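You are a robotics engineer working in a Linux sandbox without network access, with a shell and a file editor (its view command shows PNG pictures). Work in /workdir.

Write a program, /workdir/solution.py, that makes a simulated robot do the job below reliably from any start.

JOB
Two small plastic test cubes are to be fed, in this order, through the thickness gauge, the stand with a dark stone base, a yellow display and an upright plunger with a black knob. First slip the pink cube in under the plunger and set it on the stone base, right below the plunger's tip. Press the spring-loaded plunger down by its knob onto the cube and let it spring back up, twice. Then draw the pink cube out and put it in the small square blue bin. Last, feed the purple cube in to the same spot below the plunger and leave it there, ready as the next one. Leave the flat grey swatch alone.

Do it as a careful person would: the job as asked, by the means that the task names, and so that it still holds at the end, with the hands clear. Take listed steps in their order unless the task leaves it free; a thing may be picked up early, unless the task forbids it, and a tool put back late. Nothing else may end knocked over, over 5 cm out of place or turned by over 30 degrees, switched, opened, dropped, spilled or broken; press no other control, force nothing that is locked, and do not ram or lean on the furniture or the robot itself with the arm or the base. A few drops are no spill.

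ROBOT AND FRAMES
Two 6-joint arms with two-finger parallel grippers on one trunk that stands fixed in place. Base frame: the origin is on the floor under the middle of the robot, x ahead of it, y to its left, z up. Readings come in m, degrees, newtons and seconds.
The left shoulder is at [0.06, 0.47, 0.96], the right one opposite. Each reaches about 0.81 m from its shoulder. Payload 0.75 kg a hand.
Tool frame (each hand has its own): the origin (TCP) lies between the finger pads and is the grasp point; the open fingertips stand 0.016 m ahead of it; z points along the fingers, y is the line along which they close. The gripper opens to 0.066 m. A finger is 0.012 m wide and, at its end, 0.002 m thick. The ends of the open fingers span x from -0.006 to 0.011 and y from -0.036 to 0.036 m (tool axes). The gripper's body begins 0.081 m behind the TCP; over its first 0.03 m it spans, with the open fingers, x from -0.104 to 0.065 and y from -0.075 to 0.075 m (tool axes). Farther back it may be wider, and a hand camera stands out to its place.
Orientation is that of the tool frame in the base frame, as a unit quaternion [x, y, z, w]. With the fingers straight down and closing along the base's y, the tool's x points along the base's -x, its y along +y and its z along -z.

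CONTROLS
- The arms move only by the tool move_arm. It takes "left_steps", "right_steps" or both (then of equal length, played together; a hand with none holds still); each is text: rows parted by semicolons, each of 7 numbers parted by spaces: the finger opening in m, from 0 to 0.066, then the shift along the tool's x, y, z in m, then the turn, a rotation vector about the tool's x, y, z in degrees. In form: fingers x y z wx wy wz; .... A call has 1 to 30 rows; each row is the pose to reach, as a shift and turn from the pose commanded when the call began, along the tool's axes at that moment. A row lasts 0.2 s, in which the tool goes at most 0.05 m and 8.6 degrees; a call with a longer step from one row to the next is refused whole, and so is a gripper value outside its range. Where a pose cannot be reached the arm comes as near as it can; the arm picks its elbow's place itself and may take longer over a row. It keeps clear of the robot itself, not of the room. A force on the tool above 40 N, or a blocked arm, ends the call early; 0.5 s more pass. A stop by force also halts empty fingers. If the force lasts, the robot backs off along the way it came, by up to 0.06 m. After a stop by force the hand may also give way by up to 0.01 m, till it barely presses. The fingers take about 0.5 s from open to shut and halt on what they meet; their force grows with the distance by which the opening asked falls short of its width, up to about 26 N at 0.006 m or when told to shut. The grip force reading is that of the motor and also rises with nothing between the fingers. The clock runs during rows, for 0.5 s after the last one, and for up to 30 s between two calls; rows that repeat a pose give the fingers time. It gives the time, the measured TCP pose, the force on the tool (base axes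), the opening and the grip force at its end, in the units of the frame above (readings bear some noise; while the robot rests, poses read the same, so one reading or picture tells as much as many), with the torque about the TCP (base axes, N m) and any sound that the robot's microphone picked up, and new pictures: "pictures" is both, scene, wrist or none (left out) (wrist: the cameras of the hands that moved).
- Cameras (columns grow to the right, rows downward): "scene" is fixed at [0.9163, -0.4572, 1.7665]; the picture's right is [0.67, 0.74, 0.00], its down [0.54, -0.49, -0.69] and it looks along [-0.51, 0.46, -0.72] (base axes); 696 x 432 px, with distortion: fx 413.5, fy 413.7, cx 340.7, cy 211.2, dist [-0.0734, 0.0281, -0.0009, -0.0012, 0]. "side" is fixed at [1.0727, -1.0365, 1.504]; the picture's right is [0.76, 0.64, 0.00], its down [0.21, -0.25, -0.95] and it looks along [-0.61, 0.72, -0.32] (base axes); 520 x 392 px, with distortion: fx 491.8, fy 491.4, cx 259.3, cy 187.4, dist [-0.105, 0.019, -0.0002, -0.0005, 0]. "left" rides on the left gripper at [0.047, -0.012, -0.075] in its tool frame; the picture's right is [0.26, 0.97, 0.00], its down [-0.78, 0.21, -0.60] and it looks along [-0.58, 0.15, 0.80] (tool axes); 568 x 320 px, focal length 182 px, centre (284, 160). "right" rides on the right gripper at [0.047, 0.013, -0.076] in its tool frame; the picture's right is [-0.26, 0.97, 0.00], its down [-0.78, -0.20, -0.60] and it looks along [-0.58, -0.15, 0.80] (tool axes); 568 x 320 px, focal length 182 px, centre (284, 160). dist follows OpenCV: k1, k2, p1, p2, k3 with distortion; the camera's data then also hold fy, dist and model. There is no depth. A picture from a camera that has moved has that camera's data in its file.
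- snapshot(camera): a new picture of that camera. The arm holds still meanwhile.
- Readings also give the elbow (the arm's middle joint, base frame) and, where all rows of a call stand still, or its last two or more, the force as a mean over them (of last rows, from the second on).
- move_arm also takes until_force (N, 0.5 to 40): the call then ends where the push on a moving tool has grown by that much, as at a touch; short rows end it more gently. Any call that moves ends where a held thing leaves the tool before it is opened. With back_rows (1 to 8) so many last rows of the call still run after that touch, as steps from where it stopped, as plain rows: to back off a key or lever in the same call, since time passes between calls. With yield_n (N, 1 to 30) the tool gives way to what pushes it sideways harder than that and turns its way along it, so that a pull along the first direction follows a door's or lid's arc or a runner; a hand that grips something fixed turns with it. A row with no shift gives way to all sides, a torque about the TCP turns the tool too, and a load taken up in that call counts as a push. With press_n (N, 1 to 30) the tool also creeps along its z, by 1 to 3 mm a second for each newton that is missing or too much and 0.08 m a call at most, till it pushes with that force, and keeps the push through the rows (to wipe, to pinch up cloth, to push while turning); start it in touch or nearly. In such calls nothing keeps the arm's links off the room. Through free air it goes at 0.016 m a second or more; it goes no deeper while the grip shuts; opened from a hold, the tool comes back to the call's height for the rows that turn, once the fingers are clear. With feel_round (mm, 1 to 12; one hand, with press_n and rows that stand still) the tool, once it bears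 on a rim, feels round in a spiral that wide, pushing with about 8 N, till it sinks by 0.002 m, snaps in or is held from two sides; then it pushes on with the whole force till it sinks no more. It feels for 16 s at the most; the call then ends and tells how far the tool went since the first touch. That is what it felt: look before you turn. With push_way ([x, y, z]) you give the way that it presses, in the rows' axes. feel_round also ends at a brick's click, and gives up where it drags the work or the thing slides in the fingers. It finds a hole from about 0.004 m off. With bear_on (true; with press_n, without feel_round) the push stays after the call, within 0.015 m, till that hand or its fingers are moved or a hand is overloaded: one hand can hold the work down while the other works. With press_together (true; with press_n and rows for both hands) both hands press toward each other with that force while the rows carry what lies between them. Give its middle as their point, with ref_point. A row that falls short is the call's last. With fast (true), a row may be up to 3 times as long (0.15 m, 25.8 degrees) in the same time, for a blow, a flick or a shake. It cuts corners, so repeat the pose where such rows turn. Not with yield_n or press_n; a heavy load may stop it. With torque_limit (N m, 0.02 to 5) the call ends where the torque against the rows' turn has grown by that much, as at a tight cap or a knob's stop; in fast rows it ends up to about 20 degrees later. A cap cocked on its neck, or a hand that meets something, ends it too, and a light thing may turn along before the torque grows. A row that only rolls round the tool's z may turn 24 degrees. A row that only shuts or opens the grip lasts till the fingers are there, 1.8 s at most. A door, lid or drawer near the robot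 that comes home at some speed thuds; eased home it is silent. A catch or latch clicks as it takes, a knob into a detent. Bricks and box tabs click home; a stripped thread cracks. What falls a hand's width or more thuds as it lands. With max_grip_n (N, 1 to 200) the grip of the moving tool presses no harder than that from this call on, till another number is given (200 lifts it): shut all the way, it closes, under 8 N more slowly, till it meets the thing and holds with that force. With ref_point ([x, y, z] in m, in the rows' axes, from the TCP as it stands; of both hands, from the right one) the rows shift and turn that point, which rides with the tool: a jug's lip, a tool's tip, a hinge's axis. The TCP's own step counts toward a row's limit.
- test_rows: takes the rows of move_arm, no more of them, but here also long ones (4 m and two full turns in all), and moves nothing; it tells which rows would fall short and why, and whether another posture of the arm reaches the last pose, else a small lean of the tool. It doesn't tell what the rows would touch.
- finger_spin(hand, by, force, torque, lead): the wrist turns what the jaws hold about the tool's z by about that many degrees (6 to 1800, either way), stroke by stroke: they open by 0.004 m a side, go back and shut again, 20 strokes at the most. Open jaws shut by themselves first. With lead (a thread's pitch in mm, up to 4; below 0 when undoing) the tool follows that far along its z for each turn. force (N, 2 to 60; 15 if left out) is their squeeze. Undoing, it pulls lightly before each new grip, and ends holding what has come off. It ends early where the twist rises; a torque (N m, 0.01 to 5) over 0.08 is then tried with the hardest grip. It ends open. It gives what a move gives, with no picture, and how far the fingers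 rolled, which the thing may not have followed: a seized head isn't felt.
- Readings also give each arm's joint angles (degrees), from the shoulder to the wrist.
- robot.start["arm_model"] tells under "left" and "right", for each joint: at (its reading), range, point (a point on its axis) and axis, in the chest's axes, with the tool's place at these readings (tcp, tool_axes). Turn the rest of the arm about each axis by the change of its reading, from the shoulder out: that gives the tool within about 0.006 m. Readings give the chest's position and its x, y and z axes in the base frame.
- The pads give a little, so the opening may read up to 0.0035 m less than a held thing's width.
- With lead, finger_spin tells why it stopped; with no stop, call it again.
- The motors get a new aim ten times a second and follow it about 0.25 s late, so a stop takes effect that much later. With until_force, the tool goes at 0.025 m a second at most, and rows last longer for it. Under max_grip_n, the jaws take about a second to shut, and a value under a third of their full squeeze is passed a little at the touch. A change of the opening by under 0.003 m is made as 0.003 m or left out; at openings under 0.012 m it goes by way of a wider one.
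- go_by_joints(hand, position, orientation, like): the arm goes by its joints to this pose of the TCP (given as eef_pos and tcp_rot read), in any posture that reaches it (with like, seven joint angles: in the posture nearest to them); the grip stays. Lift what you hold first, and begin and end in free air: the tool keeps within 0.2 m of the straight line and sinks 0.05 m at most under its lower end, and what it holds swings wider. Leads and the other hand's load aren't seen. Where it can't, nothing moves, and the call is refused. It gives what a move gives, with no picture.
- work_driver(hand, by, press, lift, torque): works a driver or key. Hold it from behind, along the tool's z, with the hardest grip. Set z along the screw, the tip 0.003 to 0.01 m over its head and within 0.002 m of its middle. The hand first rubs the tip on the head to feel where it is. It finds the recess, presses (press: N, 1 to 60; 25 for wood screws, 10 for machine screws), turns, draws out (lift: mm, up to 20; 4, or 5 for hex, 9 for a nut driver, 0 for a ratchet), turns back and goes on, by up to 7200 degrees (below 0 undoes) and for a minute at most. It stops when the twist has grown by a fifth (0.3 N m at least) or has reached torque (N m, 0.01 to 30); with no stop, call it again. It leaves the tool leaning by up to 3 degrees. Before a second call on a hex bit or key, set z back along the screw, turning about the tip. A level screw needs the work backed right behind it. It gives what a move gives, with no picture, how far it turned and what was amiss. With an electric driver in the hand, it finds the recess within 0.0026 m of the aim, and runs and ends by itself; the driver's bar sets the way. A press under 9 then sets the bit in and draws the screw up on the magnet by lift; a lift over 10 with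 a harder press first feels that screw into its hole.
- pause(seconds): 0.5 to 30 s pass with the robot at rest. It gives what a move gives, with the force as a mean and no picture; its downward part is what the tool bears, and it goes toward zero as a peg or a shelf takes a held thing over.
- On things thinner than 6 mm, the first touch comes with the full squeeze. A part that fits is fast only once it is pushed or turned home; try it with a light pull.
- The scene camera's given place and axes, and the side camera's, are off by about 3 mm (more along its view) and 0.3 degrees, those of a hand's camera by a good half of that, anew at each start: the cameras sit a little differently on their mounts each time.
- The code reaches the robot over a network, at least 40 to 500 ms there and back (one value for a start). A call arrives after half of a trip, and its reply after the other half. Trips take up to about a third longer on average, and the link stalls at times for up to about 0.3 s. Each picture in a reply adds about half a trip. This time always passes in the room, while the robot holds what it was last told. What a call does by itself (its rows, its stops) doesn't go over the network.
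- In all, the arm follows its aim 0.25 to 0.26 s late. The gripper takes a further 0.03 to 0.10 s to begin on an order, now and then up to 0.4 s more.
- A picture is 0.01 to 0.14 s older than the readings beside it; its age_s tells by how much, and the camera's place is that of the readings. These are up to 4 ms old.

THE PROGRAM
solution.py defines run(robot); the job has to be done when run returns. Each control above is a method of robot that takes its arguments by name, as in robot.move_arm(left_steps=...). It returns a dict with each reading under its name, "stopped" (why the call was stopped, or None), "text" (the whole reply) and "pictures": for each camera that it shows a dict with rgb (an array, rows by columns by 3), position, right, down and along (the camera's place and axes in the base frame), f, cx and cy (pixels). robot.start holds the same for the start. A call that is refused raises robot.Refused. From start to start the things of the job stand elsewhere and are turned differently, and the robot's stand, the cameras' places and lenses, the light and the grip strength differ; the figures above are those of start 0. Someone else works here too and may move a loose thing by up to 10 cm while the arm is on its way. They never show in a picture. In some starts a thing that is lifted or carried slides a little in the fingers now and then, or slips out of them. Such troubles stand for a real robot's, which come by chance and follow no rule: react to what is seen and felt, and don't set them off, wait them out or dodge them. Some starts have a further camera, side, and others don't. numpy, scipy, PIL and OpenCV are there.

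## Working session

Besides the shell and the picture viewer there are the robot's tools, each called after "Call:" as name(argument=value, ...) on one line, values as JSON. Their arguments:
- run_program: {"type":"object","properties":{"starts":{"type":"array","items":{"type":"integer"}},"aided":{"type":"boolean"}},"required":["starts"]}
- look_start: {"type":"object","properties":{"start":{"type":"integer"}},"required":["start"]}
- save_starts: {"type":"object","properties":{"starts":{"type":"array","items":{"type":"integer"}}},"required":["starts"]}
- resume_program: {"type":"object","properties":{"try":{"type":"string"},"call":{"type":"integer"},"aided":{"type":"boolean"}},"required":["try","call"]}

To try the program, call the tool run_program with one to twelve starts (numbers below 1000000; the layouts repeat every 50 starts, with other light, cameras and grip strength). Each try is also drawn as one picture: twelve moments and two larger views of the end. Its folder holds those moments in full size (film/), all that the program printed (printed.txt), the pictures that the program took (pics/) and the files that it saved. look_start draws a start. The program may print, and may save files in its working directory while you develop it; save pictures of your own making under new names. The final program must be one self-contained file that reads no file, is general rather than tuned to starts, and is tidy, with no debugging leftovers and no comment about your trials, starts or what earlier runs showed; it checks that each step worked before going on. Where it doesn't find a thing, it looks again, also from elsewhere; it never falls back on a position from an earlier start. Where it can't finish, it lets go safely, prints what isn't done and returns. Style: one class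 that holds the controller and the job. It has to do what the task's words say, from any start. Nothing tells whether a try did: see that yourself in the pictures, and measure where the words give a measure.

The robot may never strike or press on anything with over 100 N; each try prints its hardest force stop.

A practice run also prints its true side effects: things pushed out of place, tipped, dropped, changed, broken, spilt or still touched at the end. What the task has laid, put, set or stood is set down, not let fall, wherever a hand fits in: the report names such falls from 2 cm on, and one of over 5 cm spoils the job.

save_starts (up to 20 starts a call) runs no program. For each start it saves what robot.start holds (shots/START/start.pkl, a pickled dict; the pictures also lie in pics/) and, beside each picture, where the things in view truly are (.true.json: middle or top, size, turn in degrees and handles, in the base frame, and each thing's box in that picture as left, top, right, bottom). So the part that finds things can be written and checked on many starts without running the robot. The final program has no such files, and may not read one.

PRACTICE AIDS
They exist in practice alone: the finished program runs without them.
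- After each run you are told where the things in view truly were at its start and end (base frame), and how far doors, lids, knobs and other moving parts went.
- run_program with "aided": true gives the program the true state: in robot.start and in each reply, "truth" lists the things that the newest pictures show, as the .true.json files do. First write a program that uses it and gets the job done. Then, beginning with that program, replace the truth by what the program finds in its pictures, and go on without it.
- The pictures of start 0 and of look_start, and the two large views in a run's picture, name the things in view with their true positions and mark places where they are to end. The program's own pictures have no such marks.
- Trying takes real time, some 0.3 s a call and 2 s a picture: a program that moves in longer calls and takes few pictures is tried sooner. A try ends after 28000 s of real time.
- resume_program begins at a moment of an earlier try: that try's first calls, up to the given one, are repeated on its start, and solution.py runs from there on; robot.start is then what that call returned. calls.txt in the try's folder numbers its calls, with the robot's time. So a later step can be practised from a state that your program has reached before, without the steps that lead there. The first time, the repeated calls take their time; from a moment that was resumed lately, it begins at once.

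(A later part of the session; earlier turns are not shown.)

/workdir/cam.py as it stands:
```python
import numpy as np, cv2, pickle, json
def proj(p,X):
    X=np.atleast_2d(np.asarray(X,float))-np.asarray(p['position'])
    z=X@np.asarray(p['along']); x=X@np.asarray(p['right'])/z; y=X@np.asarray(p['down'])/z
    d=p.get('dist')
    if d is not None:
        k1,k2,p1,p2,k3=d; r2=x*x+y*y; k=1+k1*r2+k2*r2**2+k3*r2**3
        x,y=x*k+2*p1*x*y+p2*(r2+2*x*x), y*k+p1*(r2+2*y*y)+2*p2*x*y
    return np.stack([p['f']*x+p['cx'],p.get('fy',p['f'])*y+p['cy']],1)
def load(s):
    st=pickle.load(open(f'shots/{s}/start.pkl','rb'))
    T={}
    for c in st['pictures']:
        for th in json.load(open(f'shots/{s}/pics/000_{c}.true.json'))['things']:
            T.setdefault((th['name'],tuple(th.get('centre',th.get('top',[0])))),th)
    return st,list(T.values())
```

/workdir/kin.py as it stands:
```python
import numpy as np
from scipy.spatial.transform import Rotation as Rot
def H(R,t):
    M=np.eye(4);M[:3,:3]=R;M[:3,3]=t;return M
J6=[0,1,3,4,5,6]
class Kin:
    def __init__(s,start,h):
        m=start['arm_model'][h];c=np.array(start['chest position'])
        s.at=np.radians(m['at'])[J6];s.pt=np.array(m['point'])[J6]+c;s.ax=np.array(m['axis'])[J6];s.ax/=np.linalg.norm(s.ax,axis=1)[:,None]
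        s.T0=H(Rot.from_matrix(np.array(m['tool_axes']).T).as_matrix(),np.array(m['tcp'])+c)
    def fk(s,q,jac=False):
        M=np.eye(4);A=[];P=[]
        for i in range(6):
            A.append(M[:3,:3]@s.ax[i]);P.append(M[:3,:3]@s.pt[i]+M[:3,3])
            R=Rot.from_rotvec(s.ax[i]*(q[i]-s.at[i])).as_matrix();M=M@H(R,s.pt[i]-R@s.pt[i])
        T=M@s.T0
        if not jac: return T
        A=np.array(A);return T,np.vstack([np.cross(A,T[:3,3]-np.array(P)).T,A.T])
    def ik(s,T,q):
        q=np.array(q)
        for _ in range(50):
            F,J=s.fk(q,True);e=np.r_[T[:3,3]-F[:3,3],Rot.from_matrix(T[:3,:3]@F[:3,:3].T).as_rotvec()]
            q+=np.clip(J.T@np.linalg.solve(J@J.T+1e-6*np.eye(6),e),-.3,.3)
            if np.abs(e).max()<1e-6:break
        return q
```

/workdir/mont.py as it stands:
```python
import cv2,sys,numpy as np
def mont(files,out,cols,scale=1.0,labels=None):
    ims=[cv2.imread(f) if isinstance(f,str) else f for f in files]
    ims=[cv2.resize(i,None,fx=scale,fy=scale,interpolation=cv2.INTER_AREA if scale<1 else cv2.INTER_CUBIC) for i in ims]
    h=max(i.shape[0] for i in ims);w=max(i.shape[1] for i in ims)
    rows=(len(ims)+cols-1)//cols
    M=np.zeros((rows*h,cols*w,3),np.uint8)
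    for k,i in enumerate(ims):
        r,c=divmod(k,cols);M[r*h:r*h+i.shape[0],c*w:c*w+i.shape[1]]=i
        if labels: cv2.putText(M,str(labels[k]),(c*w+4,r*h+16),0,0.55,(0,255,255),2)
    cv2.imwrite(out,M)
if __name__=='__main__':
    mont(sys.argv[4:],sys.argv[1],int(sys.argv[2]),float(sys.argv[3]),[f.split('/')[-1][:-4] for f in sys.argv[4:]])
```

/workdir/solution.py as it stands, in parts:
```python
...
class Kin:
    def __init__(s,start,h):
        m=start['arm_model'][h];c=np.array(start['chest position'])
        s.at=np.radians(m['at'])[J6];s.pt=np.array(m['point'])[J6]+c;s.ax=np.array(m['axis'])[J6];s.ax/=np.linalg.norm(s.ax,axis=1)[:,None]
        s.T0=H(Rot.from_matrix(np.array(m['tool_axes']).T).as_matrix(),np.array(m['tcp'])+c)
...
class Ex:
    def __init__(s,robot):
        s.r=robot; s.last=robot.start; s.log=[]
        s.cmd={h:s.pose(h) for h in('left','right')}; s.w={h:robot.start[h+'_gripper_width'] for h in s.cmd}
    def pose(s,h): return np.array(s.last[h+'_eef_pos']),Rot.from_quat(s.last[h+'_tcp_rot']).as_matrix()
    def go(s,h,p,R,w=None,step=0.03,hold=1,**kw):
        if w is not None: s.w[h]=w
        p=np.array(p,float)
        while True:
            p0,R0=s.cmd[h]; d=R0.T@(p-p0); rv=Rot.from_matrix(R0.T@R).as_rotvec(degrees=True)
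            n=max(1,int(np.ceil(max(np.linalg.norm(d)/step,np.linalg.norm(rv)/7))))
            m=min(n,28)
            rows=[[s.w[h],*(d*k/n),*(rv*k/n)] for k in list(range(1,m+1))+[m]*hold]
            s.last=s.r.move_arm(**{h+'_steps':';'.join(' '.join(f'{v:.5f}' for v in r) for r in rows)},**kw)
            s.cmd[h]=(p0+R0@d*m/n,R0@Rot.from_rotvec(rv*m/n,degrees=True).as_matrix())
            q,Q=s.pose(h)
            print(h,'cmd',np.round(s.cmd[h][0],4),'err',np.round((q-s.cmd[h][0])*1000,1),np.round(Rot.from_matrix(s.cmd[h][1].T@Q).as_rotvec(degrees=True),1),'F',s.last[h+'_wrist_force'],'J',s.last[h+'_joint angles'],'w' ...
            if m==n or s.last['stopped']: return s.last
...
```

View /workdir/w/m.png

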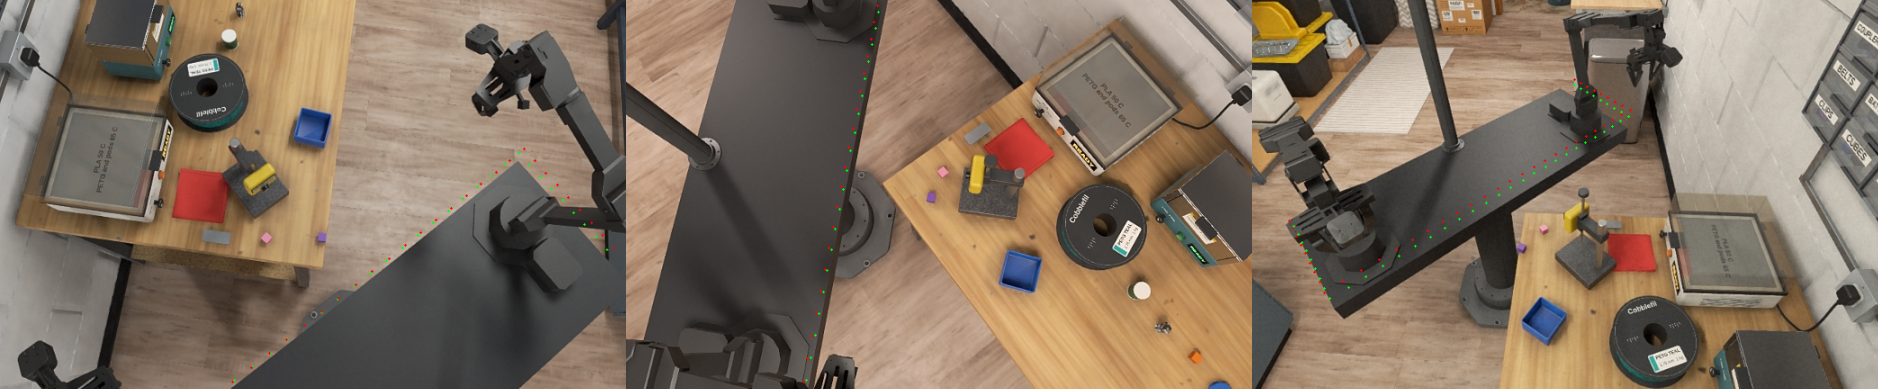

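```bash
cd /workdir; cat > p_geom.py <<'E'
"""Feed two test cubes through a thickness gauge with a two-armed robot.

The things are found by fitting edge models to the pictures. Every hand picture
of the gauge also refines the arm's joint offsets, so that the hand can be put
where it is wanted although its readings are several degrees off.

Poses are 4 x 4 matrices in the base frame; lengths are in m, angles in radians.
"""
from itertools import product
from types import SimpleNamespace

import cv2
import numpy as np
from scipy.ndimage import gaussian_filter1d
from scipy.spatial.transform import Rotation

DEG = np.pi / 180
UP = np.array([0.0, 0.0, 1.0])
HANDS = ("right", "left")

# The things, each in its own frame. The gauge's origin is on the stone under
# the plunger's tip, with x toward the column and z up. Boxes are (low, high).
BENCH = 0.86
CUBE = 0.02
STONE_HEIGHT = 0.031
BIN_HEIGHT = 0.045
BIN_HALF = 0.041
BIN_WALL = 0.003
CUBE_BOX = ([-CUBE / 2] * 3, [CUBE / 2] * 3)
BIN_BOX = ([-BIN_HALF, -BIN_HALF, 0.0], [BIN_HALF, BIN_HALF, BIN_HEIGHT])
PLUNGER_GAP = 0.055
KNOB_TOP = 0.249
GAUGE_PARTS = {
    "stone": ([-0.05, -0.055, -0.029], [0.09, 0.055, 0.0]),
    "display": ([-0.0342, -0.036, 0.107], [-0.0062, 0.036, 0.1717]),
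    "button": ([-0.047, -0.01, 0.112], [-0.03, 0.01, 0.132]),
    "sleeve": ([-0.007, -0.009, 0.111], [0.009, 0.009, 0.169]),
    "bracket": ([0.009, -0.0136, 0.1325], [0.08, 0.0136, 0.156]),
    "column": ([0.0546, -0.011, 0.0], [0.0766, 0.011, 0.1915]),
    "plunger": ([-0.0038, -0.0038, 0.056], [0.0038, 0.0038, 0.238]),
    "knob": ([-0.0128, -0.0128, 0.238], [0.0128, 0.0128, KNOB_TOP]),
}
SCREEN = SimpleNamespace(x=-0.0364, half=0.0321, low=0.1397, high=0.1635, bezel=0.0027)


# ---------------------------------------------------------------- geometry

def frame(rotation=np.eye(3), position=(0.0, 0.0, 0.0)):
    """Pose, or stack of poses, from rotation and position."""
    pose = np.zeros(np.broadcast_shapes(np.shape(rotation)[:-2], np.shape(position)[:-1]) + (4, 4))
    pose[..., :3, :3], pose[..., :3, 3], pose[..., 3, 3] = rotation, position, 1.0
    return pose


def turn(axis, angle):
    """Rotation, or stack of rotations, about axis 0, 1 or 2."""
    b, c = (axis + 1) % 3, (axis + 2) % 3
    rotation = np.zeros(np.shape(angle) + (3, 3))
    rotation[..., axis, axis] = 1.0
    rotation[..., b, b] = rotation[..., c, c] = np.cos(angle)
    rotation[..., c, b], rotation[..., b, c] = np.sin(angle), -np.sin(angle)
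    return rotation


def nudged(pose, step):
    """The pose after a shift and a turn along its own axes."""
    return pose @ frame(Rotation.from_rotvec(step[3:]).as_matrix(), step[:3])


def step_between(first, second):
    """The shift and turn that `nudged` needs to take `first` to `second`."""
    change = np.linalg.inv(first) @ second
    return np.r_[change[:3, 3], Rotation.from_matrix(change[:3, :3]).as_rotvec()]


def shifted(pose, shift):
    return frame(pose[..., :3, :3], pose[..., :3, 3] + shift)


def placed(pose, points):
    """Points of a frame, in the frame that its pose is given in."""
    return np.asarray(points) @ np.swapaxes(pose[..., :3, :3], -1, -2) + pose[..., None, :3, 3]


def local(pose, points):
    return (points - pose[:3, 3]) @ pose[:3, :3]


def heading(pose):
    return np.arctan2(pose[1, 0], pose[0, 0])


def unit(vectors):
    return vectors / np.maximum(np.linalg.norm(vectors, axis=-1, keepdims=True), 1e-12)


def box_distance(points, box):
    """Signed distance of points from a box."""
    beyond = np.maximum(np.subtract(box[0], points), np.subtract(points, box[1]))
    return np.linalg.norm(np.maximum(beyond, 0), axis=-1) + np.minimum(beyond.max(-1), 0)


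E
cat > p_vision.py <<'E'
# ------------------------------------------------------------------ vision

# Hue range in degrees, then the range of saturation.
COLOURS = {
    "pink": (315, 357, 0.17, 0.62),
    "purple": (248, 305, 0.22, 1.0),
    "bin": (205, 238, 0.42, 1.0),
    "gauge": (42.5, 66, 0.45, 1.0),
}
# Mixes of red, green and blue that fall off when going outward across an edge.
ANY_EDGE = (0.0, 0.0, 0.0)
YELLOW = (0.21, 0.49, -0.7)
MAGENTA = (0.3, -1.2, 0.9)
BLUE = (-0.7, 0.0, 0.7)
LIGHT = (0.33, 0.33, 0.33)
DARK = (-0.45, -0.45, -0.1)
CREASE_WEIGHT = 0.3


def finger_corners(opening):
    """Tool-frame corners of the convex pieces of both fingers."""
    tip = [(-0.002, 0.0, 0.016), (0.009, 0.0, 0.016), (-0.002, 0.002, 0.016), (0.009, 0.002, 0.016)]
    waist = [(x, y, -0.037) for x in (-0.023, 0.02) for y in (0.006, 0.022)]
    knuckle = [(x, y, z) for x in (-0.028, 0.028) for y in (0.007, 0.027) for z in (-0.048, -0.058)]
    slide = [(x, y, z) for x in (-0.028, 0.028) for y in (0.009, 0.042) for z in (-0.064, -0.075)]
    return [(np.array(piece) + [0, opening / 2, 0]) * [1, side, 1]
            for side in (-1, 1) for piece in (tip + waist, waist + knuckle, knuckle + slide)]


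def make_view(picture):
    """A picture with its camera; `blind` marks the pixels that the hand itself covers."""
    axes = np.stack([picture["right"], picture["down"], picture["along"]], axis=1)
    rgb = np.asarray(picture["rgb"], np.float32)
    lens = np.array([[picture["f"], 0, picture["cx"] - 0.5],
                     [0, picture.get("fy", picture["f"]), picture["cy"] - 0.5], [0, 0, 1]])
    return SimpleNamespace(
        pose=frame(Rotation.from_matrix(axes).as_matrix(), picture["position"]), lens=lens,
        dist=np.array(picture.get("dist", np.zeros(5)), float), rgb=rgb,
        hsv=cv2.cvtColor(cv2.GaussianBlur(rgb, (0, 0), 0.7) / 255, cv2.COLOR_RGB2HSV),
        blind=np.zeros(rgb.shape[:2], np.uint8))


def project(view, points):
    """Pixels of base-frame points; those behind the camera land far outside."""
    seen = local(view.pose, np.asarray(points))
    x, y = np.clip(seen[..., :2] / np.maximum(seen[..., 2:], 1e-3), -30, 30).T
    k1, k2, p1, p2, k3 = view.dist
    r2 = np.minimum(x * x + y * y, 2.0)
    radial = 1 + r2 * (k1 + r2 * (k2 + r2 * k3))
    bent = np.stack([x * radial + 2 * p1 * x * y + p2 * (r2 + 2 * x * x),
                     y * radial + 2 * p2 * x * y + p1 * (r2 + 2 * y * y)], axis=-1)
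    return bent * view.lens.diagonal()[:2] + view.lens[:2, 2]


def ray(view, pixel):
    """Base-frame way through a pixel, scaled to a depth of 1."""
    flat = cv2.undistortPoints(np.array([[pixel]], float), view.lens, view.dist)[0, 0]
    return view.pose[:3, :3] @ np.r_[flat, 1.0]


def blind_out(view, corners, grow=0.002):
    """Mark the pixels covered by a convex body as blind."""
    grown = (corners[:, None] + grow * np.vstack([np.eye(3), -np.eye(3)])).reshape(-1, 3)
    cv2.fillConvexPoly(view.blind, cv2.convexHull(project(view, grown).astype(np.int32)), 1)


def in_sight(view, pixels, use_blind=True):
    rows, columns = view.blind.shape
    ok = ((pixels > 2) & (pixels < [columns - 3, rows - 3])).all(axis=-1)
    if use_blind:
        ok[ok] = view.blind[pixels[ok, 1].astype(int), pixels[ok, 0].astype(int)] == 0
    return ok


def colour_mask(view, name):
    first, last, palest, fullest = COLOURS[name]
    hue, saturation, value = np.moveaxis(view.hsv, 2, 0)
    return ((hue > first) & (hue < last) & (saturation > palest) & (saturation < fullest)
            & (value > 0.16)).astype(np.uint8)


def blobs(view, name):
    """Middle and area of the patches of a thing's colour, the largest first."""
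    mask = cv2.morphologyEx(colour_mask(view, name), cv2.MORPH_OPEN, np.ones((3, 3), np.uint8))
    mask = cv2.morphologyEx(mask, cv2.MORPH_CLOSE, np.ones((3, 3), np.uint8))
    found = []
    for contour in cv2.findContours(mask, cv2.RETR_EXTERNAL, cv2.CHAIN_APPROX_NONE)[0]:
        hull = cv2.moments(cv2.convexHull(contour))
        if hull["m00"] >= 8 and cv2.contourArea(contour) > 0.3 * hull["m00"]:
            middle = np.array([hull["m10"], hull["m01"]]) / hull["m00"]
            found.append((middle, hull["m00"] + len(contour) / 2))
    return sorted(found, key=lambda blob: -blob[1])


def box_edges(box, radius, eye, count, cue, creases=True):
    """Visible edges of a rounded box: (points, tangent, outward way, cue, weight)."""
    low, high, edges = np.add(box[0], radius), np.subtract(box[1], radius), []
    for along, side_b, side_c in product(range(3), (-1, 1), (-1, 1)):
        b, c = (along + 1) % 3, (along + 2) % 3
        tangent, face_b, face_c = np.eye(3)[along], side_b * np.eye(3)[b], side_c * np.eye(3)[c]
        points = np.tile(np.where(face_b + face_c > 0, high, low), (count, 1))
        points[:, along] += (high - low)[along] * (np.arange(count) + 0.5) / count
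        look = (eye - points[0]) * (1 - tangent)
        sees_b, sees_c = look @ face_b > radius, look @ face_c > radius
        if sees_b != sees_c:
            outward = unit(look @ face_b * face_c - look @ face_c * face_b) * (1 if sees_b else -1)
            edges.append((points + radius * outward, tangent, outward, cue, 1.0))
        elif sees_b and creases:
            edges.append((points + radius * unit(face_b + face_c), tangent, face_b - face_c,
                          ANY_EDGE, CREASE_WEIGHT))
    return edges


def rod_edges(box, eye, count, cue, ends):
    """Visible edges of the upright cylinder that fills a box."""
    (low, high), edges = np.array(box), []
    radius, foot = (high[0] - low[0]) / 2, np.r_[(low + high)[:2] / 2, 0.0]
    look = unit((eye - foot) * [1, 1, 0])
    across = np.array([-look[1], look[0], 0.0])
    heights = np.outer(low[2] + (high[2] - low[2]) * (np.arange(count) + 0.5) / count, UP)
    for side in (-1, 1):
        edges.append((foot + side * radius * across + heights, UP, side * across, cue, 1.0))
    for end, angle in product(ends, (-0.5, 0.0, 0.5)):
        height = high[2] if end > 0 else low[2]
        spoke = (np.cos(angle) * look + np.sin(angle) * across) * (-1 if (eye[2] - height) * end > 0 else 1)
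        edges.append(((foot + radius * spoke + height * UP)[None], np.array([-spoke[1], spoke[0], 0.0]),
                      end * UP, cue, 1.0))
    return edges


def screen_edges():
    """Both edges of the black frame round the gauge's screen."""
    edges = []
    for (inset, cue), side in product(((0.0, DARK), (SCREEN.bezel, LIGHT)), (-1, 1)):
        half, low, high = SCREEN.half - inset, SCREEN.low + inset, SCREEN.high - inset
        level = [(SCREEN.x, y, high if side > 0 else low) for y in np.linspace(-0.8, 0.8, 6) * half]
        upright = [(SCREEN.x, side * half, z) for z in np.linspace(low, high, 5)[1:4]]
        edges += [(np.array(level), np.eye(3)[1], side * UP, cue, 1.0),
                  (np.array(upright), UP, side * np.eye(3)[1], cue, 1.0)]
    return edges


def stacked(edges):
    counts = [len(edge[0]) for edge in edges]
    return [np.vstack([edge[0] for edge in edges])] + [
        np.repeat([edge[k] for edge in edges], counts, axis=0) for k in range(1, 5)]


def behind(points, eye, box):
    """Which points a box hides from the eye."""
    way = points - eye + 1e-12
    near, far = (np.subtract(box[0], 0.001) - eye) / way, (np.add(box[1], 0.001) - eye) / way
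    enter, leave = np.minimum(near, far).max(1), np.maximum(near, far).min(1)
    return (enter < leave) & (enter < 1) & (leave > 0)


def outline(name, eye):
    """Edge samples of a thing as seen from `eye`, all in the thing's frame."""
    if name == "bin":
        return stacked(box_edges(BIN_BOX, 0.002, eye, 8, BLUE, creases=False))
    if name != "gauge":
        return stacked(box_edges(CUBE_BOX, 0.0006, eye, 6, MAGENTA))
    parts = {
        "stone": box_edges(GAUGE_PARTS["stone"], 0.002, eye, 8, DARK),
        "display": box_edges(GAUGE_PARTS["display"], 0.0085, eye, 6, YELLOW, creases=False),
        "bracket": box_edges(GAUGE_PARTS["bracket"], 0.0005, eye, 2, DARK, creases=False),
        "column": rod_edges(GAUGE_PARTS["column"], eye, 10, ANY_EDGE, (1,)),
        "plunger": rod_edges(GAUGE_PARTS["plunger"], eye, 12, ANY_EDGE, ()),
        "knob": rod_edges(GAUGE_PARTS["knob"], eye, 2, DARK, (-1, 1)),
    }
    if unit(eye - [SCREEN.x, 0.0, SCREEN.low])[0] < -0.35:
        parts["display"] += screen_edges()
    owner = np.concatenate([[part] * len(edge[0]) for part in parts for edge in parts[part]])
    samples = stacked(sum(parts.values(), []))
    hidden = np.any([behind(samples[0], eye, box) & (owner != part)
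                     for part, box in GAUGE_PARTS.items()], axis=0)
    return [field[~hidden] for field in samples]


def edge_scan(view, name, pose, reach, use_blind):
    """Edge strength along each visible sample's normal, and how the samples move with the pose."""
    points, tangents, outward, cues, weights = outline(name, local(pose, view.pose[:3, 3]))
    pixels = project(view, placed(pose, points))

    def motion(way):
        return (project(view, placed(pose, points + 1e-5 * way)) - pixels) / 1e-5

    along = unit(motion(tangents))
    normals = along[:, ::-1] * [-1, 1]
    normals *= np.sign((motion(outward) * normals).sum(1))[:, None]
    slopes = np.stack([(motion(axis) * normals).sum(1) for axis in np.eye(3)], axis=1)
    ok = in_sight(view, pixels, use_blind)
    if ok.sum() < 10:
        return None
    offsets = np.arange(-reach - 0.5, reach + 0.6, 0.5)
    lines = pixels[ok, None] + offsets[:, None] * normals[ok, None]
    colours = sum(cv2.remap(view.rgb, (lines + k * along[ok, None]).astype(np.float32), None,
                            cv2.INTER_CUBIC, borderMode=cv2.BORDER_REPLICATE) for k in (-1, 0, 1)) / 3
    fall = colours[:, :-2] - colours[:, 2:]
    strength = np.where(cues[ok].any(axis=1)[:, None], np.einsum("nsc,nc->ns", fall, cues[ok]).clip(0),
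                        np.sqrt((fall ** 2).mean(axis=2)))
    return SimpleNamespace(offsets=offsets[1:-1], strength=strength / (strength + 12),
                           jacobian=np.c_[slopes, np.cross(points, slopes)][ok],
                           weights=weights[ok], share=ok.mean())


def best_shift(scan, cov, draws):
    """Small change of pose that puts most samples on edges, by the cross-entropy method."""
    random, mean, samples = np.random.default_rng(0), np.zeros(6), np.arange(len(scan.weights))
    for blur in np.geomspace(scan.offsets[-1] / 3, 1.0, 9):
        gain = gaussian_filter1d(scan.strength ** 2, blur, axis=1) * scan.weights[:, None]
        gain[:, [0, -1]] = 0
        steps = mean + random.standard_normal((draws, 6)) @ np.linalg.cholesky(cov + 1e-14 * np.eye(6)).T
        index = np.rint(2 * (steps @ scan.jacobian.T + scan.offsets[-1])).astype(int)
        score = gain[samples, index.clip(0, len(scan.offsets) - 1)].sum(axis=1)
        elite = steps[np.argsort(-score)[:max(draws // 16, 20)]]
        mean, cov = elite.mean(axis=0), 1.3 * np.cov(elite.T)
    return mean


def nearest_edges(scan):
    """Offset, to a part of a pixel, and strength of the edge next to each sample."""
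    samples, last = np.arange(len(scan.weights)), len(scan.offsets) - 2
    peak = (scan.strength * np.exp(-0.2 * scan.offsets ** 2)).argmax(axis=1).clip(1, last)
    for _ in range(2):
        peak = (peak - 1 + np.argmax([scan.strength[samples, peak + k] for k in (-1, 0, 1)], 0)).clip(1, last)
    before, top, after = (scan.strength[samples, peak + k] for k in (-1, 0, 1))
    fine = 0.5 * (before - after) / np.minimum(before - 2 * top + after, -1e-6)
    return scan.offsets[peak] + 0.5 * fine.clip(-1, 1), top


def fit(view, name, guess, cov, use_blind=True, draws=1000):
    """Fit a thing's edges to a picture, from a guess with covariance `cov` along its own axes.

    Gives the pose, the information that the picture holds on it, the share of the samples
    that are in sight and, as `score`, the share of those that lie on edges; or None.
    """
    pose, scan = guess, edge_scan(view, name, guess, 2, use_blind)
    if scan is None:
        return None
    spread = np.sqrt(np.einsum("ni,ij,nj->n", scan.jacobian, cov, scan.jacobian).mean())
    for scale in (1.0, 0.35, 0.12):
        if scale * spread > 0.5:
            scan = edge_scan(view, name, pose, int(np.clip(2.5 * scale * spread, 3, 36)), use_blind)
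            if scan is None:
                return None
            pose = nudged(pose, best_shift(scan, cov * scale ** 2, draws))
    prior = np.linalg.inv(cov)
    for _ in range(3):
        scan = edge_scan(view, name, pose, 3, use_blind)
        if scan is None:
            return None
        offsets, strength = nearest_edges(scan)
        gone, step = step_between(guess, pose), np.zeros(6)
        for softness in (1.0, 0.6, 0.4, 0.4):
            misses = offsets - scan.jacobian @ step
            weights = scan.weights * (strength / 0.4) ** 2 / (1 + (misses / softness) ** 2)
            information = scan.jacobian.T * weights @ scan.jacobian
            step = np.linalg.solve(information + prior, scan.jacobian.T @ (weights * offsets) - prior @ gone)
        pose = nudged(pose, step)
    on_edge = (np.abs(misses) < 0.9) & (strength > 0.25)
    return SimpleNamespace(pose=pose, information=information, share=scan.share,
                           score=np.average(on_edge, weights=scan.weights ** 2),
                           merit=np.average(weights / scan.weights, weights=scan.weights))


def search(view, name, floor, near, radius, slack):
    """Find a thing that stands at the height `floor`, within `radius` of the point `near`.

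    `slack` is the doubt about the camera: (of its place, of its direction).
    """
    size, rise, period, least = {"gauge": (0.058, 0.14 + STONE_HEIGHT, 360, 0.55),
                                 "bin": (0.09, BIN_HEIGHT / 2, 90, 0.6)}.get(name, (0.0245, CUBE / 2, 90, 0.62))
    middle = {"gauge": [-0.02, 0.0, 0.14], "bin": [0.0, 0.0, rise]}.get(name, [0.0, 0.0, 0.0])
    eye, best, tried = view.pose[:3, 3], None, 0
    for pixel, area in blobs(view, name):
        way = ray(view, pixel)
        by_size = view.lens[0, 0] * size * np.sqrt(np.linalg.norm(way) / area)
        doubt = np.hypot(slack[0], slack[1] * by_size) + 0.08 * size
        weights = np.array([(way[2] / doubt) ** 2, (0.2 * by_size) ** -2])
        depth = weights @ [(floor + rise - eye[2]) / way[2], by_size] / weights.sum()
        centre = eye + depth * way
        if (not 0.68 < by_size / max(depth, 1e-6) < 1.9 or abs(centre[2] - floor - rise) > 3 * doubt
                or np.linalg.norm((centre - near)[:2]) > radius or tried == 3):
            continue
        tried += 1
        for yaw in np.arange(0, period, 15) * DEG:
            rotation = turn(2, yaw)
            away = rotation.T @ way / np.sqrt(weights.sum())
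            cov = np.diag([(0.12 * size) ** 2] * 3 + [(slack[1] + 0.6 * DEG) ** 2] * 2 + [(8 * DEG) ** 2])
            cov[:3, :3] += np.outer(away, away)
            guess = frame(rotation, centre - rotation @ middle)
            guess, cov = settled_on(guess, cov, floor + rise - middle[2], np.hypot(slack[0], slack[1] * depth))
            found = fit(view, name, guess, cov, draws=320)
            if found and found.score > least and found.share > 0.4 and (not best or found.merit > best.merit):
                best = found
    return best


def settled_on(guess, cov, height, doubt):
    """An upright guess and its covariance, given that its origin lies at a known height."""
    gain = cov[:, 2] / (cov[2, 2] + doubt ** 2)
    return nudged(guess, gain * (height - guess[2, 3])), cov - np.outer(gain, cov[2])


E
cat > tv.py <<'E'
import sys,time
exec(open('p_geom.py').read()+open('p_vision.py').read())
from cam import load
np.set_printoptions(suppress=True,linewidth=200,precision=1)
E={}
for s in range(int(sys.argv[1]),int(sys.argv[2])):
    st,T=load(s)
    A=[t for t in T if 'anvil' in t['name']][0]
    C=[t for t in T if 'calibration cube' in t['name'] and t['centre'][2]<.9 and t['centre'][0]<.6][:2];B=[t for t in T if 'printed tray' in t['name']][0]
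    tr=dict(gauge=(A['top'],A['yaw']+90,360),pink=(C[0]['centre'],C[0]['yaw'],90),purple=(C[1]['centre'],C[1]['yaw'],90),bin=(B['centre'],B['yaw'],90))
    for c in('scene','side'):
        v=make_view(st['pictures'][c])
        for n,(p,y,per) in tr.items():
            t=time.time();f=search(v,n,BENCH,np.array([.45,0,0]),.55,(.004,.3*DEG));t=time.time()-t
            if f is None: print(s,c,n,'none',project(v,[p])[0]);continue
            e=np.r_[(f.pose[:2,3]-p[:2])*1000,(heading(f.pose)/DEG-y+per/2)%per-per/2,f.score*100,t*10]
            E.setdefault((c,n),[]).append(e)
            if np.abs(e[:2]).max()>25 or (abs(e[2])>6 and n in('gauge','bin')): print(s,c,n,e)
for k,v in E.items(): print(k,len(v),'med',np.median(v,0),'absmed',np.median(np.abs(v),0)[:3],'p90',np.percentile(np.abs(v),90,axis=0)[:3],'minscore',np.min(v,0)[3].round())
E
export OMP_NUM_THREADS=1 OPENBLAS_NUM_THREADS=1; (python3 tv.py 0 30 > w/a.txt 2>&1 &  python3 tv.py 30 60 > w/b.txt 2>&1; wait); cat w/a.txt w/b.txt
```

```text
6 scene purple none [330.3 305.4]
('scene', 'gauge') 30 med [ 0.6  2.6 -0.3 91.9 10.6] absmed [4.  4.5 0.3] p90 [ 9.7 10.2  0.5] minscore 85.0
('scene', 'pink') 30 med [ 0.4 -0.2 -0.6 99.8  0.8] absmed [3.7 3.4 1.6] p90 [6.4 7.6 5.5] minscore 84.0
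('scene', 'purple') 29 med [ 0.5  0.4  0.4 99.3  0.9] absmed [3.8 4.  2.9] p90 [6.5 8.2 8.4] minscore 84.0
('scene', 'bin') 30 med [  1.2   4.5  -0.  100.    1.2] absmed [3.2 7.  0.3] p90 [11.7 13.   0.7] minscore 83.0
('side', 'gauge') 30 med [-2.6  5.7 -0.2 93.   9.5] absmed [2.8 5.8 0.2] p90 [10.2  8.3  0.6] minscore 77.0
('side', 'pink') 30 med [-2.7  3.9  1.  99.8  0.7] absmed [3.  4.7 3.3] p90 [9.9 8.5 7.6] minscore 84.0
('side', 'purple') 30 med [-4.   4.3  2.4 99.   0.7] absmed [4.7 4.8 5.9] p90 [10.5  9.8  9.6] minscore 78.0
('side', 'bin') 30 med [ -3.9   7.6   0.5 100.    1.2] absmed [5.  7.9 0.9] p90 [12.2 13.5  2. ] minscore 83.0
31 side pink none [244.4 238.7]
42 side pink none [317.2 237.6]
46 side purple none [298.6 261.3]
59 scene bin none [449.5 332.8]
('scene', 'gauge') 30 med [ 2.1  1.  -0.1 92.5 10.5] absmed [2.8 2.6 0.2] p90 [7.7 7.4 0.4] minscore 83.0
('scene', 'pink') 30 med [  0.7  -0.7  -0.1 100.    0.7] absmed [3.  2.5 1.8] p90 [5.2 7.6 3.7] minscore 92.0
('scene', 'purple') 30 med [ 0.8 -0.4  1.  99.5  0.8] absmed [3.7 2.8 2.2] p90 [5.8 6.1 7.8] minscore 70.0
('scene', 'bin') 29 med [  2.7   0.9   0.  100.    1.1] absmed [4.9 4.8 0.5] p90 [ 8.6 10.6  1.2] minscore 67.0
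('side', 'gauge') 30 med [-2.2  6.4 -0.2 91.7  8.7] absmed [3.3 6.4 0.3] p90 [ 6.9 10.9  0.7] minscore 79.0
('side', 'pink') 28 med [-4.4  4.6 -0.2 99.8  0.7] absmed [4.5 4.6 3. ] p90 [ 9.7 11.8  6.8] minscore 78.0
('side', 'purple') 29 med [-3.4  3.7 -1.1 99.3  0.7] absmed [3.8 3.7 5.9] p90 [ 9.  10.9 10.5] minscore 76.0
('side', 'bin') 30 med [ -3.8   7.9   0.1 100.    1.2] absmed [4.3 7.9 0.9] p90 [12.5 13.9  1.5] minscore 69.0
```

```bash
cd /workdir; cat > t6.py <<'E'
import pickle
exec(open('p_geom.py').read()+open('p_vision.py').read())
from kin import Kin,H
np.set_printoptions(suppress=True,linewidth=200,precision=2)
M=np.array([[0,0,1],[0,1,0],[-1,0,0.]]);S=np.array([.06,-.47,.96]);U=np.hypot(.3,.06);LEAN=np.arctan2(.06,.3)
def ik(T):
    w=T[:3,3]-.2*T[:3,2]-S;a=np.arctan2(w[1],w[0]);r=np.hypot(*w[:2]);d=np.hypot(r,w[2]);e=np.arctan2(w[2],r)
    up=e+np.arccos((U*U+d*d-.09)/(2*U*d));ph=np.arccos((.09+d*d-U*U)/(.6*d))-e
    N=(turn(2,a)@turn(1,ph)).T@T[:3,:3]@M.T;q1=np.pi/2-up-LEAN
    return np.array([a,q1,ph+np.pi/2-q1,np.arctan2(N[1,0],-N[2,0]),np.arccos(N[0,0]),np.arctan2(N[0,1],N[0,2])])
for s in(0,1):
    st=pickle.load(open(f'shots/{s}/start.pkl','rb'));K=Kin(st,'right');D=pickle.load(open(f'runs/005_start{s}/data.pkl','rb'))[3:78]
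    T0=H(Rotation.from_quat(st['right_tcp_rot']).as_matrix(),st['right_eef_pos'])
    print('read0',ik(T0)/DEG,st['right_joint angles'],st['right_eef_pos'],st['right_tcp_rot'])
    for nm,C in (('read',T0),('nom',H(np.diag([-1,1,-1.]),[.3,-.47,1.16]))):
        lag=np.array([ik(C@np.linalg.inv(T0)@K.fk(d['qc']))-ik(K.fk(d['q'])) for d in D])/DEG
        sg=np.array([np.sign(d['qc']-d['q0']) for d in D]);b=np.array([d['tag']=='b' for d in D]);tau=np.array([K.fk(d['q'],True)[1].T@d['F'] for d in D])
        print(s,nm,'plus',np.array([lag[b&(sg[:,j]>0),j].mean() for j in range(6)]),np.array([lag[b&(sg[:,j]>0),j].std() for j in range(6)]),'minus',np.array([lag[b&(sg[:,j]<0),j].mean() for j in range(6)]),np.array([lag[b&(sg[:,j]<0),j].std() for j in range(6)]))
    print(np.array([np.polyfit(lag[:,j],tau[:,j],1)[0] for j in range(6)]),np.array([np.corrcoef(lag[:,j],tau[:,j])[0,1] for j in range(6)]))
    A=np.linalg.lstsq(np.c_[tau,np.ones(len(D))],lag,rcond=None)[0];print(A.T,(lag-np.c_[tau,np.ones(len(D))]@A).std(0))
P=[];Q=[]
for s in range(60):
    st=pickle.load(open(f'shots/{s}/start.pkl','rb'));P.append(st['right_eef_pos']+st['left_eef_pos']);Q.append(st['right_joint angles'])
print(np.mean(P,0)*1000,np.std(P,0)*1000,np.mean(Q,0),np.std(Q,0),{round(pickle.load(open(f'shots/{s}/start.pkl','rb'))['pictures']['right']['f']) for s in range(60)})
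ims=[]
for s in range(8):
    st=pickle.load(open(f'shots/{s}/start.pkl','rb'));v=make_view(st['pictures']['right']);T=H(Rotation.from_quat(st['right_tcp_rot']).as_matrix(),st['right_eef_pos'])
    for c in finger_corners(.066): blind_out(v,placed(T,c),0)
    im=st['pictures']['right']['rgb'][:,:,::-1].copy();cv2.drawContours(im,cv2.findContours(v.blind,1,1)[0],-1,(0,255,0));ims.append(im[60:])
from mont import mont
mont(ims[:6],'w/m.png',3)
E
python3 t6.py
```

```text
read0 [ -0.14 -19.34  90.75   0.12 108.94   0.24] [-0.1, -19.3, 0.0, 90.7, 0.1, 108.9, 0.2] [0.3004, -0.4702, 1.1586] [0.003, 1.0, 0.001, -0.003]
0 read plus [ 0.04  0.33  0.31  0.64 -0.09 -0.02] [0.25 0.25 0.61 0.25 0.34 0.42] minus [-0.33 -2.14 -0.2   0.73 -0.58 -0.57] [0.22 0.78 0.89 0.56 0.5  0.37]
0 nom plus [ 0.25  0.08  0.36  0.35 -0.06 -0.04] [0.2  0.26 0.54 0.26 0.34 0.34] minus [-0.08 -2.39 -0.15  0.38 -0.57 -0.58] [0.16 0.76 0.82 0.49 0.49 0.32]
[-2.39 -1.1  -3.65  0.06 -0.78 -0.06] [-0.41 -0.55 -0.62  0.07 -0.16 -0.3 ]
[[-0.12 -0.03 -0.01 -0.26  0.02 -0.14  0.08]
 [-0.02 -0.29  0.   -0.07  0.34  0.33 -0.68]
 [ 0.    0.   -0.11  0.11  0.04 -0.73 -0.04]
 [ 0.02 -0.    0.02  0.11  0.05 -1.52  0.32]
 [ 0.01  0.   -0.03 -0.06  0.02 -0.61 -0.01]
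 [-0.01  0.03 -0.05 -0.12 -0.04 -0.77 -0.26]] [0.15 0.37 0.41 0.37 0.38 0.36]
read0 [  0.   -19.36  90.82   0.12 108.88   0.04] [0.0, -19.2, 0.0, 90.7, 0.1, 108.9, 0.0] [0.3004, -0.4696, 1.1583] [0.0, 1.0, 0.001, -0.003]
1 read plus [ 0.18  0.34  0.26  0.57  0.17 -0.14] [0.06 0.35 0.14 0.37 0.22 0.57] minus [-0.19 -1.87 -0.34  0.53 -0.36 -0.26] [0.1  0.4  0.29 0.82 0.22 0.63]
1 nom plus [ 0.16  0.16  0.12  0.29  0.25 -0.08] [0.03 0.34 0.23 0.32 0.18 0.41] minus [-0.19 -2.03 -0.46  0.14 -0.29 -0.17] [0.08 0.36 0.23 0.69 0.18 0.56]
[-2.67 -0.77 -6.06 -0.13 -1.52 -0.04] [-0.5  -0.36 -0.68 -0.14 -0.2  -0.23]
[[-0.13 -0.03  0.01 -0.07  0.03 -0.2  -0.02]
 [-0.02 -0.32  0.05 -0.07  0.25 -0.02 -0.62]
 [ 0.02  0.04 -0.2   0.02  0.21 -0.74 -0.13]
 [ 0.06 -0.07  0.07  0.06 -0.06 -2.19  0.24]
 [ 0.04 -0.05  0.06 -0.05 -0.09 -1.09 -0.  ]
 [-0.11  0.06 -0.07 -0.03  0.06 -0.01 -0.06]] [0.15 0.28 0.21 0.4  0.26 0.4 ]
[ 300.49 -470.04 1158.35  300.36  470.02 1158.11] [0.23 0.34 0.25 0.2  0.31 0.25] [  0.   -19.25   0.    90.75  -0.01 108.9   -0.05] [0.06 0.05 0.   0.05 0.09 0.02 0.16] {182}
```

View /workdir/w/m.png

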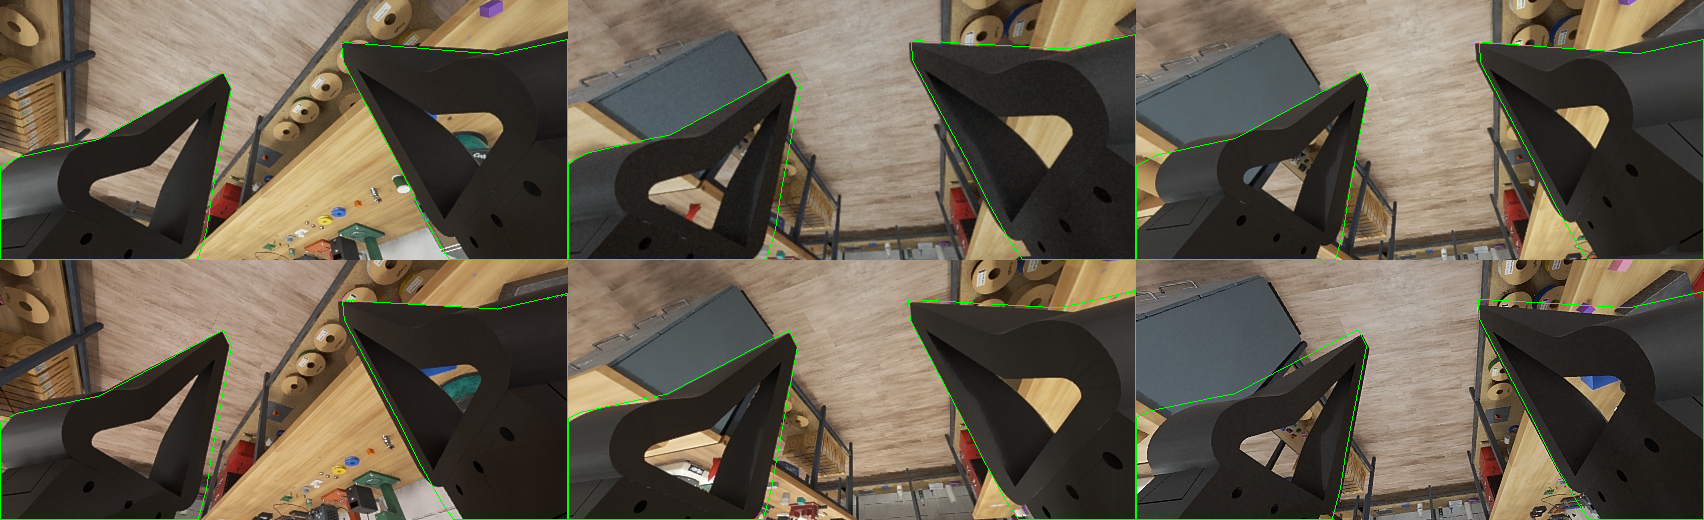

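```bash
cd /workdir; cat > p_arm.py <<'E'
# --------------------------------------------------------------------- arm

# Joints: waist, shoulder, elbow, forearm roll, wrist pitch, wrist roll. The limits keep
# off the ends of the ranges, the stretched elbow and the straight wrist.
JOINTS_LOW = np.array([-120, -70, 30, -168, 13, -168]) * DEG
JOINTS_HIGH = np.array([120, 66, 150, 168, 120, 168]) * DEG
LEVERS = np.array([0.6, 0.6, 0.45, 0.1, 0.2, 0.04])
LINK_TO_TOOL = turn(1, np.pi / 2)
# How far the command leads a joint that moves down its range (first row) or up it.
USUAL_LAG = np.array([[-0.18, -1.8, -0.4, -0.15, -0.3, -0.2], [0.18, 0.1, 0.2, 0.15, 0.25, 0.2]]) * DEG
LAG_RANGE = np.array([0.4, 1.6, 0.8, 1.0, 0.8, 1.0]) * DEG


def arm_geometry(start, hand):
    model = start["arm_model"][hand]
    shoulder, elbow, wrist = np.array(model["point"])[[1, 3, 5]]
    upper = elbow - shoulder
    return SimpleNamespace(
        shoulder=shoulder + start["chest position"], upper=np.linalg.norm(upper),
        fore=np.linalg.norm(wrist - elbow), tool=np.linalg.norm(model["tcp"] - wrist),
        lean=np.arctan2(np.hypot(*upper[:2]) * np.sign(upper[0]), upper[2]) - model["at"][1] * DEG)


def forward(arm, joints):
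    """Tool pose, elbow and wrist centre for joint angles, or for a stack of them."""
    q = np.moveaxis(joints, -1, 0)
    waist = turn(2, q[0])
    forearm = waist @ turn(1, q[1] + q[2] - np.pi / 2)
    elbow = arm.shoulder + arm.upper * (waist @ turn(1, q[1] + arm.lean))[..., 2]
    wrist = elbow + arm.fore * forearm[..., 0]
    rotation = forearm @ turn(0, q[3]) @ turn(1, q[4]) @ turn(0, q[5]) @ LINK_TO_TOOL
    return frame(rotation, wrist + arm.tool * rotation[..., 2]), elbow, wrist


def inverse(arm, pose):
    """Joint angles for a tool pose, or a stack; beyond reach the elbow is all but straight."""
    x, y, z = np.moveaxis(pose[..., :3, 3] - arm.tool * pose[..., :3, 2] - arm.shoulder, -1, 0)
    waist, rise = np.arctan2(y, x), np.arctan2(z, np.hypot(x, y))
    span = np.clip(np.sqrt(x * x + y * y + z * z), 0.1, 0.992 * (arm.upper + arm.fore))
    shoulder = (np.pi / 2 - arm.lean - rise
                - np.arccos((arm.upper ** 2 + span ** 2 - arm.fore ** 2) / (2 * arm.upper * span)))
    dip = np.arccos((arm.fore ** 2 + span ** 2 - arm.upper ** 2) / (2 * arm.fore * span)) - rise
    rest = np.swapaxes(turn(2, waist) @ turn(1, dip), -1, -2) @ pose[..., :3, :3] @ LINK_TO_TOOL.T
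    return np.stack([waist, shoulder, dip + np.pi / 2 - shoulder,
                     np.arctan2(rest[..., 1, 0], -rest[..., 2, 0]), np.arccos(rest[..., 0, 0].clip(-1, 1)),
                     np.arctan2(rest[..., 0, 1], rest[..., 0, 2])], axis=-1)


def pointing(azimuth, pitch):
    """Tool rotation with the fingers `pitch` below level, closing along a level line."""
    return turn(2, azimuth) @ turn(1, pitch) @ LINK_TO_TOOL


def holding_at(rotation, tool_point, target):
    """Tool pose with this rotation that brings a point of the tool to the target."""
    return frame(rotation, target - rotation @ np.asarray(tool_point))


def level_ahead(pose):
    return unit(pose[..., :3, 2] * [1, 1, 0])


def skin(box, spacing):
    """Points spread over the edges of a box."""
    grids = [np.linspace(a, b, int(np.ceil((b - a) / spacing)) + 1) for a, b in zip(*box)]
    points = np.array(list(product(*grids)))
    return points[(np.isclose(points, box[0]) | np.isclose(points, box[1])).sum(axis=1) >= 2]


HAND_BODY = np.vstack([
    skin(([-0.035, -0.075, -0.095], [0.035, 0.075, -0.072]), 0.024),
    skin(([-0.04, -0.035, -0.165], [0.03, 0.035, -0.095]), 0.035),
    skin(([0.04, -0.026, -0.097], [0.065, 0.026, -0.078]), 0.018),
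    placed(frame(turn(1, 25 * DEG), [-0.104, 0.0, -0.094]), skin(([0, -0.023, -0.024], [0.06, 0.023, 0]), 0.016)),
])


def hand_points(opening, held):
    """Points on the hand, and on the cube at pose `held` in it, in the tool frame."""
    pieces = finger_corners(opening)
    blades = [piece[:4] + share * (piece[[4, 6, 5, 7]] - piece[:4])
              for piece in pieces[::3] for share in (0.0, 0.2, 0.45, 0.7, 1.0)]
    cube = [] if held is None else [placed(held, skin(CUBE_BOX, CUBE))]
    return np.vstack(blades + pieces[1::3] + cube + [HAND_BODY])


def bin_walls():
    inner = BIN_HALF - BIN_WALL
    return [box for a, b in ((-BIN_HALF, -inner), (inner, BIN_HALF))
            for box in (([a, -BIN_HALF, 0], [b, BIN_HALF, BIN_HEIGHT]),
                        ([-BIN_HALF, a, 0], [BIN_HALF, b, BIN_HEIGHT]))]


E
cat > p_job.py <<'E'
# --------------------------------------------------------------------- job

CUBES = ("pink", "purple")
WORK_MIDDLE = np.array([0.45, 0.0, BENCH])
# Room that is left to the other things on the bench: beside the gauge, behind it, and tall ones.
KEEP_OUT = (([-0.07, 0.06, -0.1], [0.2, 0.3, -0.016]),
            ([0.195, -0.14, -0.1], [0.6, 0.3, 0.036]),
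            ([0.27, 0.07, -0.1], [0.6, 0.6, 0.18]),
            ([0.18, 0.16, -0.1], [0.6, 0.6, 0.18]),
            ([0.09, 0.25, -0.1], [0.6, 0.6, 0.18]))
GRIP_POINT = np.array([0.005, 0.0, 0.0095])
PRESS_POINT = np.array([0.0085, 0.0, 0.0135])
WIDE, AJAR, LOOSE, SHUT = 0.066, 0.042, 0.032, 0.0
ON_SPOT = 0.004


class GaugeJob:
    """Controller and job. A step that goes wrong raises RuntimeError and is tried anew."""

    def __init__(self, robot):
        self.robot, self.reading = robot, robot.start
        self.arms = {hand: arm_geometry(robot.start, hand) for hand in HANDS}
        for index, (hand, arm) in enumerate(self.arms.items()):
            arm.command = self.read_pose(hand)
            arm.camera = np.linalg.inv(arm.command) @ make_view(robot.start["pictures"][hand]).pose
            arm.aim = inverse(arm, arm.command)
            arm.park = arm.aim - [np.sign(arm.shoulder[1]) * 20 * DEG, 0, 0, 0, 0, 0]
            arm.opening = robot.start[hand + "_gripper_width"]
            arm.lag, arm.rising = USUAL_LAG.copy(), np.ones(6, bool)
            arm.errors = np.zeros(9)  # offsets of the joints, then of the camera on its mount
            arm.states = slice(6 + 9 * index, 15 + 9 * index)
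            arm.cube, arm.held, arm.used, arm.parked = None, None, False, True
        self.cov = np.diag(np.r_[np.zeros(6), 2 * ([0.8 * DEG, DEG, 1.2 * DEG, 2.5 * DEG, 2.5 * DEG, 5 * DEG]
                                                   + [0.002] * 3)] ** 2)
        self.things, self.doubts, self.surroundings = {}, {}, None

    # ---- where the hands are

    def read_pose(self, hand):
        return frame(Rotation.from_quat(self.reading[hand + "_tcp_rot"]).as_matrix(),
                     self.reading[hand + "_eef_pos"])

    def joints(self, hand):
        """True joint angles, as far as they are known."""
        arm = self.arms[hand]
        return inverse(arm, self.read_pose(hand)) + arm.errors[:6]

    def tool(self, hand):
        return forward(self.arms[hand], self.joints(hand))[0]

    # ---- moving

    def send(self, hand, aims, rest=1):
        """Play commanded joint angles as rows, then hold the last for `rest` rows."""
        arm, rows, last = self.arms[hand], [], self.arms[hand].aim
        for aim in aims:
            step = step_between(*forward(arm, np.array([last, aim]))[0])
            count = int(max(np.linalg.norm(step[:3]) / 0.04, np.linalg.norm(step[3:]) / (7 * DEG),
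                            np.abs(aim - last).max() / (10 * DEG))) + 1
            rows += list(np.linspace(last, aim, count + 1)[1:])
            last = aim
        rows += [last] * rest
        for first in range(0, len(rows), 30):
            part = np.array(rows[first:first + 30])
            poses = forward(arm, part)[0]
            steps = [step_between(arm.command, pose) for pose in poses]
            text = "; ".join(" ".join(f"{value:.6f}" for value in (arm.opening, *step[:3], *step[3:] / DEG))
                             for step in steps)
            self.reading = self.robot.move_arm(**{hand + "_steps": text})
            arm.command, arm.aim = poses[-1], part[-1]
            if self.reading["stopped"]:
                arm.command = self.read_pose(hand)
                arm.aim = inverse(arm, arm.command)
            if arm.held is not None and self.reading[hand + "_gripper_width"] < 0.6 * CUBE:
                self.things.pop(arm.cube, None)
                name, arm.cube, arm.held = arm.cube, None, None
                raise RuntimeError(f"the {name} cube slipped out of the fingers")
            if self.reading["stopped"]:
                raise RuntimeError(self.reading["stopped"])

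    def follow(self, hand, path):
        """Go through true joint angles, leading each joint by its friction."""
        arm, aims = self.arms[hand], []
        start = last = self.joints(hand)
        aim, moved = arm.aim, np.zeros(6, bool)
        for joints in path:
            moving = np.abs(joints - last) * LEVERS > 0.0003
            arm.rising = np.where(moving, joints > last, arm.rising)
            last, moved = np.where(moving, joints, last), moved | moving
            aim = np.where(moved, joints - arm.errors[:6] + np.where(arm.rising, arm.lag[1], arm.lag[0]), aim)
            aims.append(aim)
        self.send(hand, aims)
        lag = arm.aim - (self.joints(hand) - arm.errors[:6])
        for joint in np.flatnonzero(moved):
            way = int(arm.rising[joint])
            arm.lag[way, joint] = USUAL_LAG[way, joint] + np.clip(
                lag[joint] - USUAL_LAG[way, joint], -LAG_RANGE[joint], LAG_RANGE[joint])

    def glide(self, hand, *poses, pace=0.008):
        """Take the tool along straight lines through the poses."""
        last, line = self.tool(hand), []
        for pose in poses:
            step = step_between(last, pose)
            count = int(max(np.linalg.norm(step[:3]), 0.15 * np.linalg.norm(step[3:])) / pace) + 1
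            line += [nudged(last, step * share) for share in np.linspace(0, 1, count + 1)[1:]]
            last = pose
        self.follow(hand, inverse(self.arms[hand], np.array(line)))

    def settle(self, hand, pose, tolerance=0.001):
        """Glide to a pose and correct until the tool rests there."""
        for _ in range(5):
            self.glide(hand, pose)
            miss = np.linalg.norm(self.tool(hand)[:3, 3] - pose[:3, 3])
            if miss < tolerance:
                return
        if miss > tolerance + 0.004:
            raise RuntimeError(f"the {hand} hand stays {miss * 1000:.0f} mm off its aim")

    def set_fingers(self, hand, opening):
        if opening != self.arms[hand].opening:
            self.arms[hand].opening = opening
            self.send(hand, [], rest=4)

    def obstacles(self, ignore):
        """(pose, box, whether things are set on it) for all that the arm has to keep off."""
        found = [(frame(), ([-2, -2, 0], [2, 2, BENCH]), True)]
        if "gauge" in self.things:
            found += [(self.things["gauge"], box, part == "stone")
                      for part, box in GAUGE_PARTS.items() if part not in ignore]
            found += [(self.surroundings, box, False) for box in KEEP_OUT]
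        else:
            found.append((frame(position=WORK_MIDDLE), ([-0.1, -0.25, 0], [0.4, 0.25, 0.3]), False))
        if "bin" in self.things:
            found += [(self.things["bin"], box, False) for box in bin_walls()]
        carried = [arm.cube for arm in self.arms.values()]
        return found + [(self.things[name], CUBE_BOX, False) for name in CUBES
                        if name in self.things and name not in ignore and name not in carried]

    def clearance(self, hand, joints, opening, held=None, ignore=(), landing=False):
        """Least distance of the arm from the things, for each row of joint angles.

        With `landing`, the fingertips and the cube may come close to the bench and the stone.
        """
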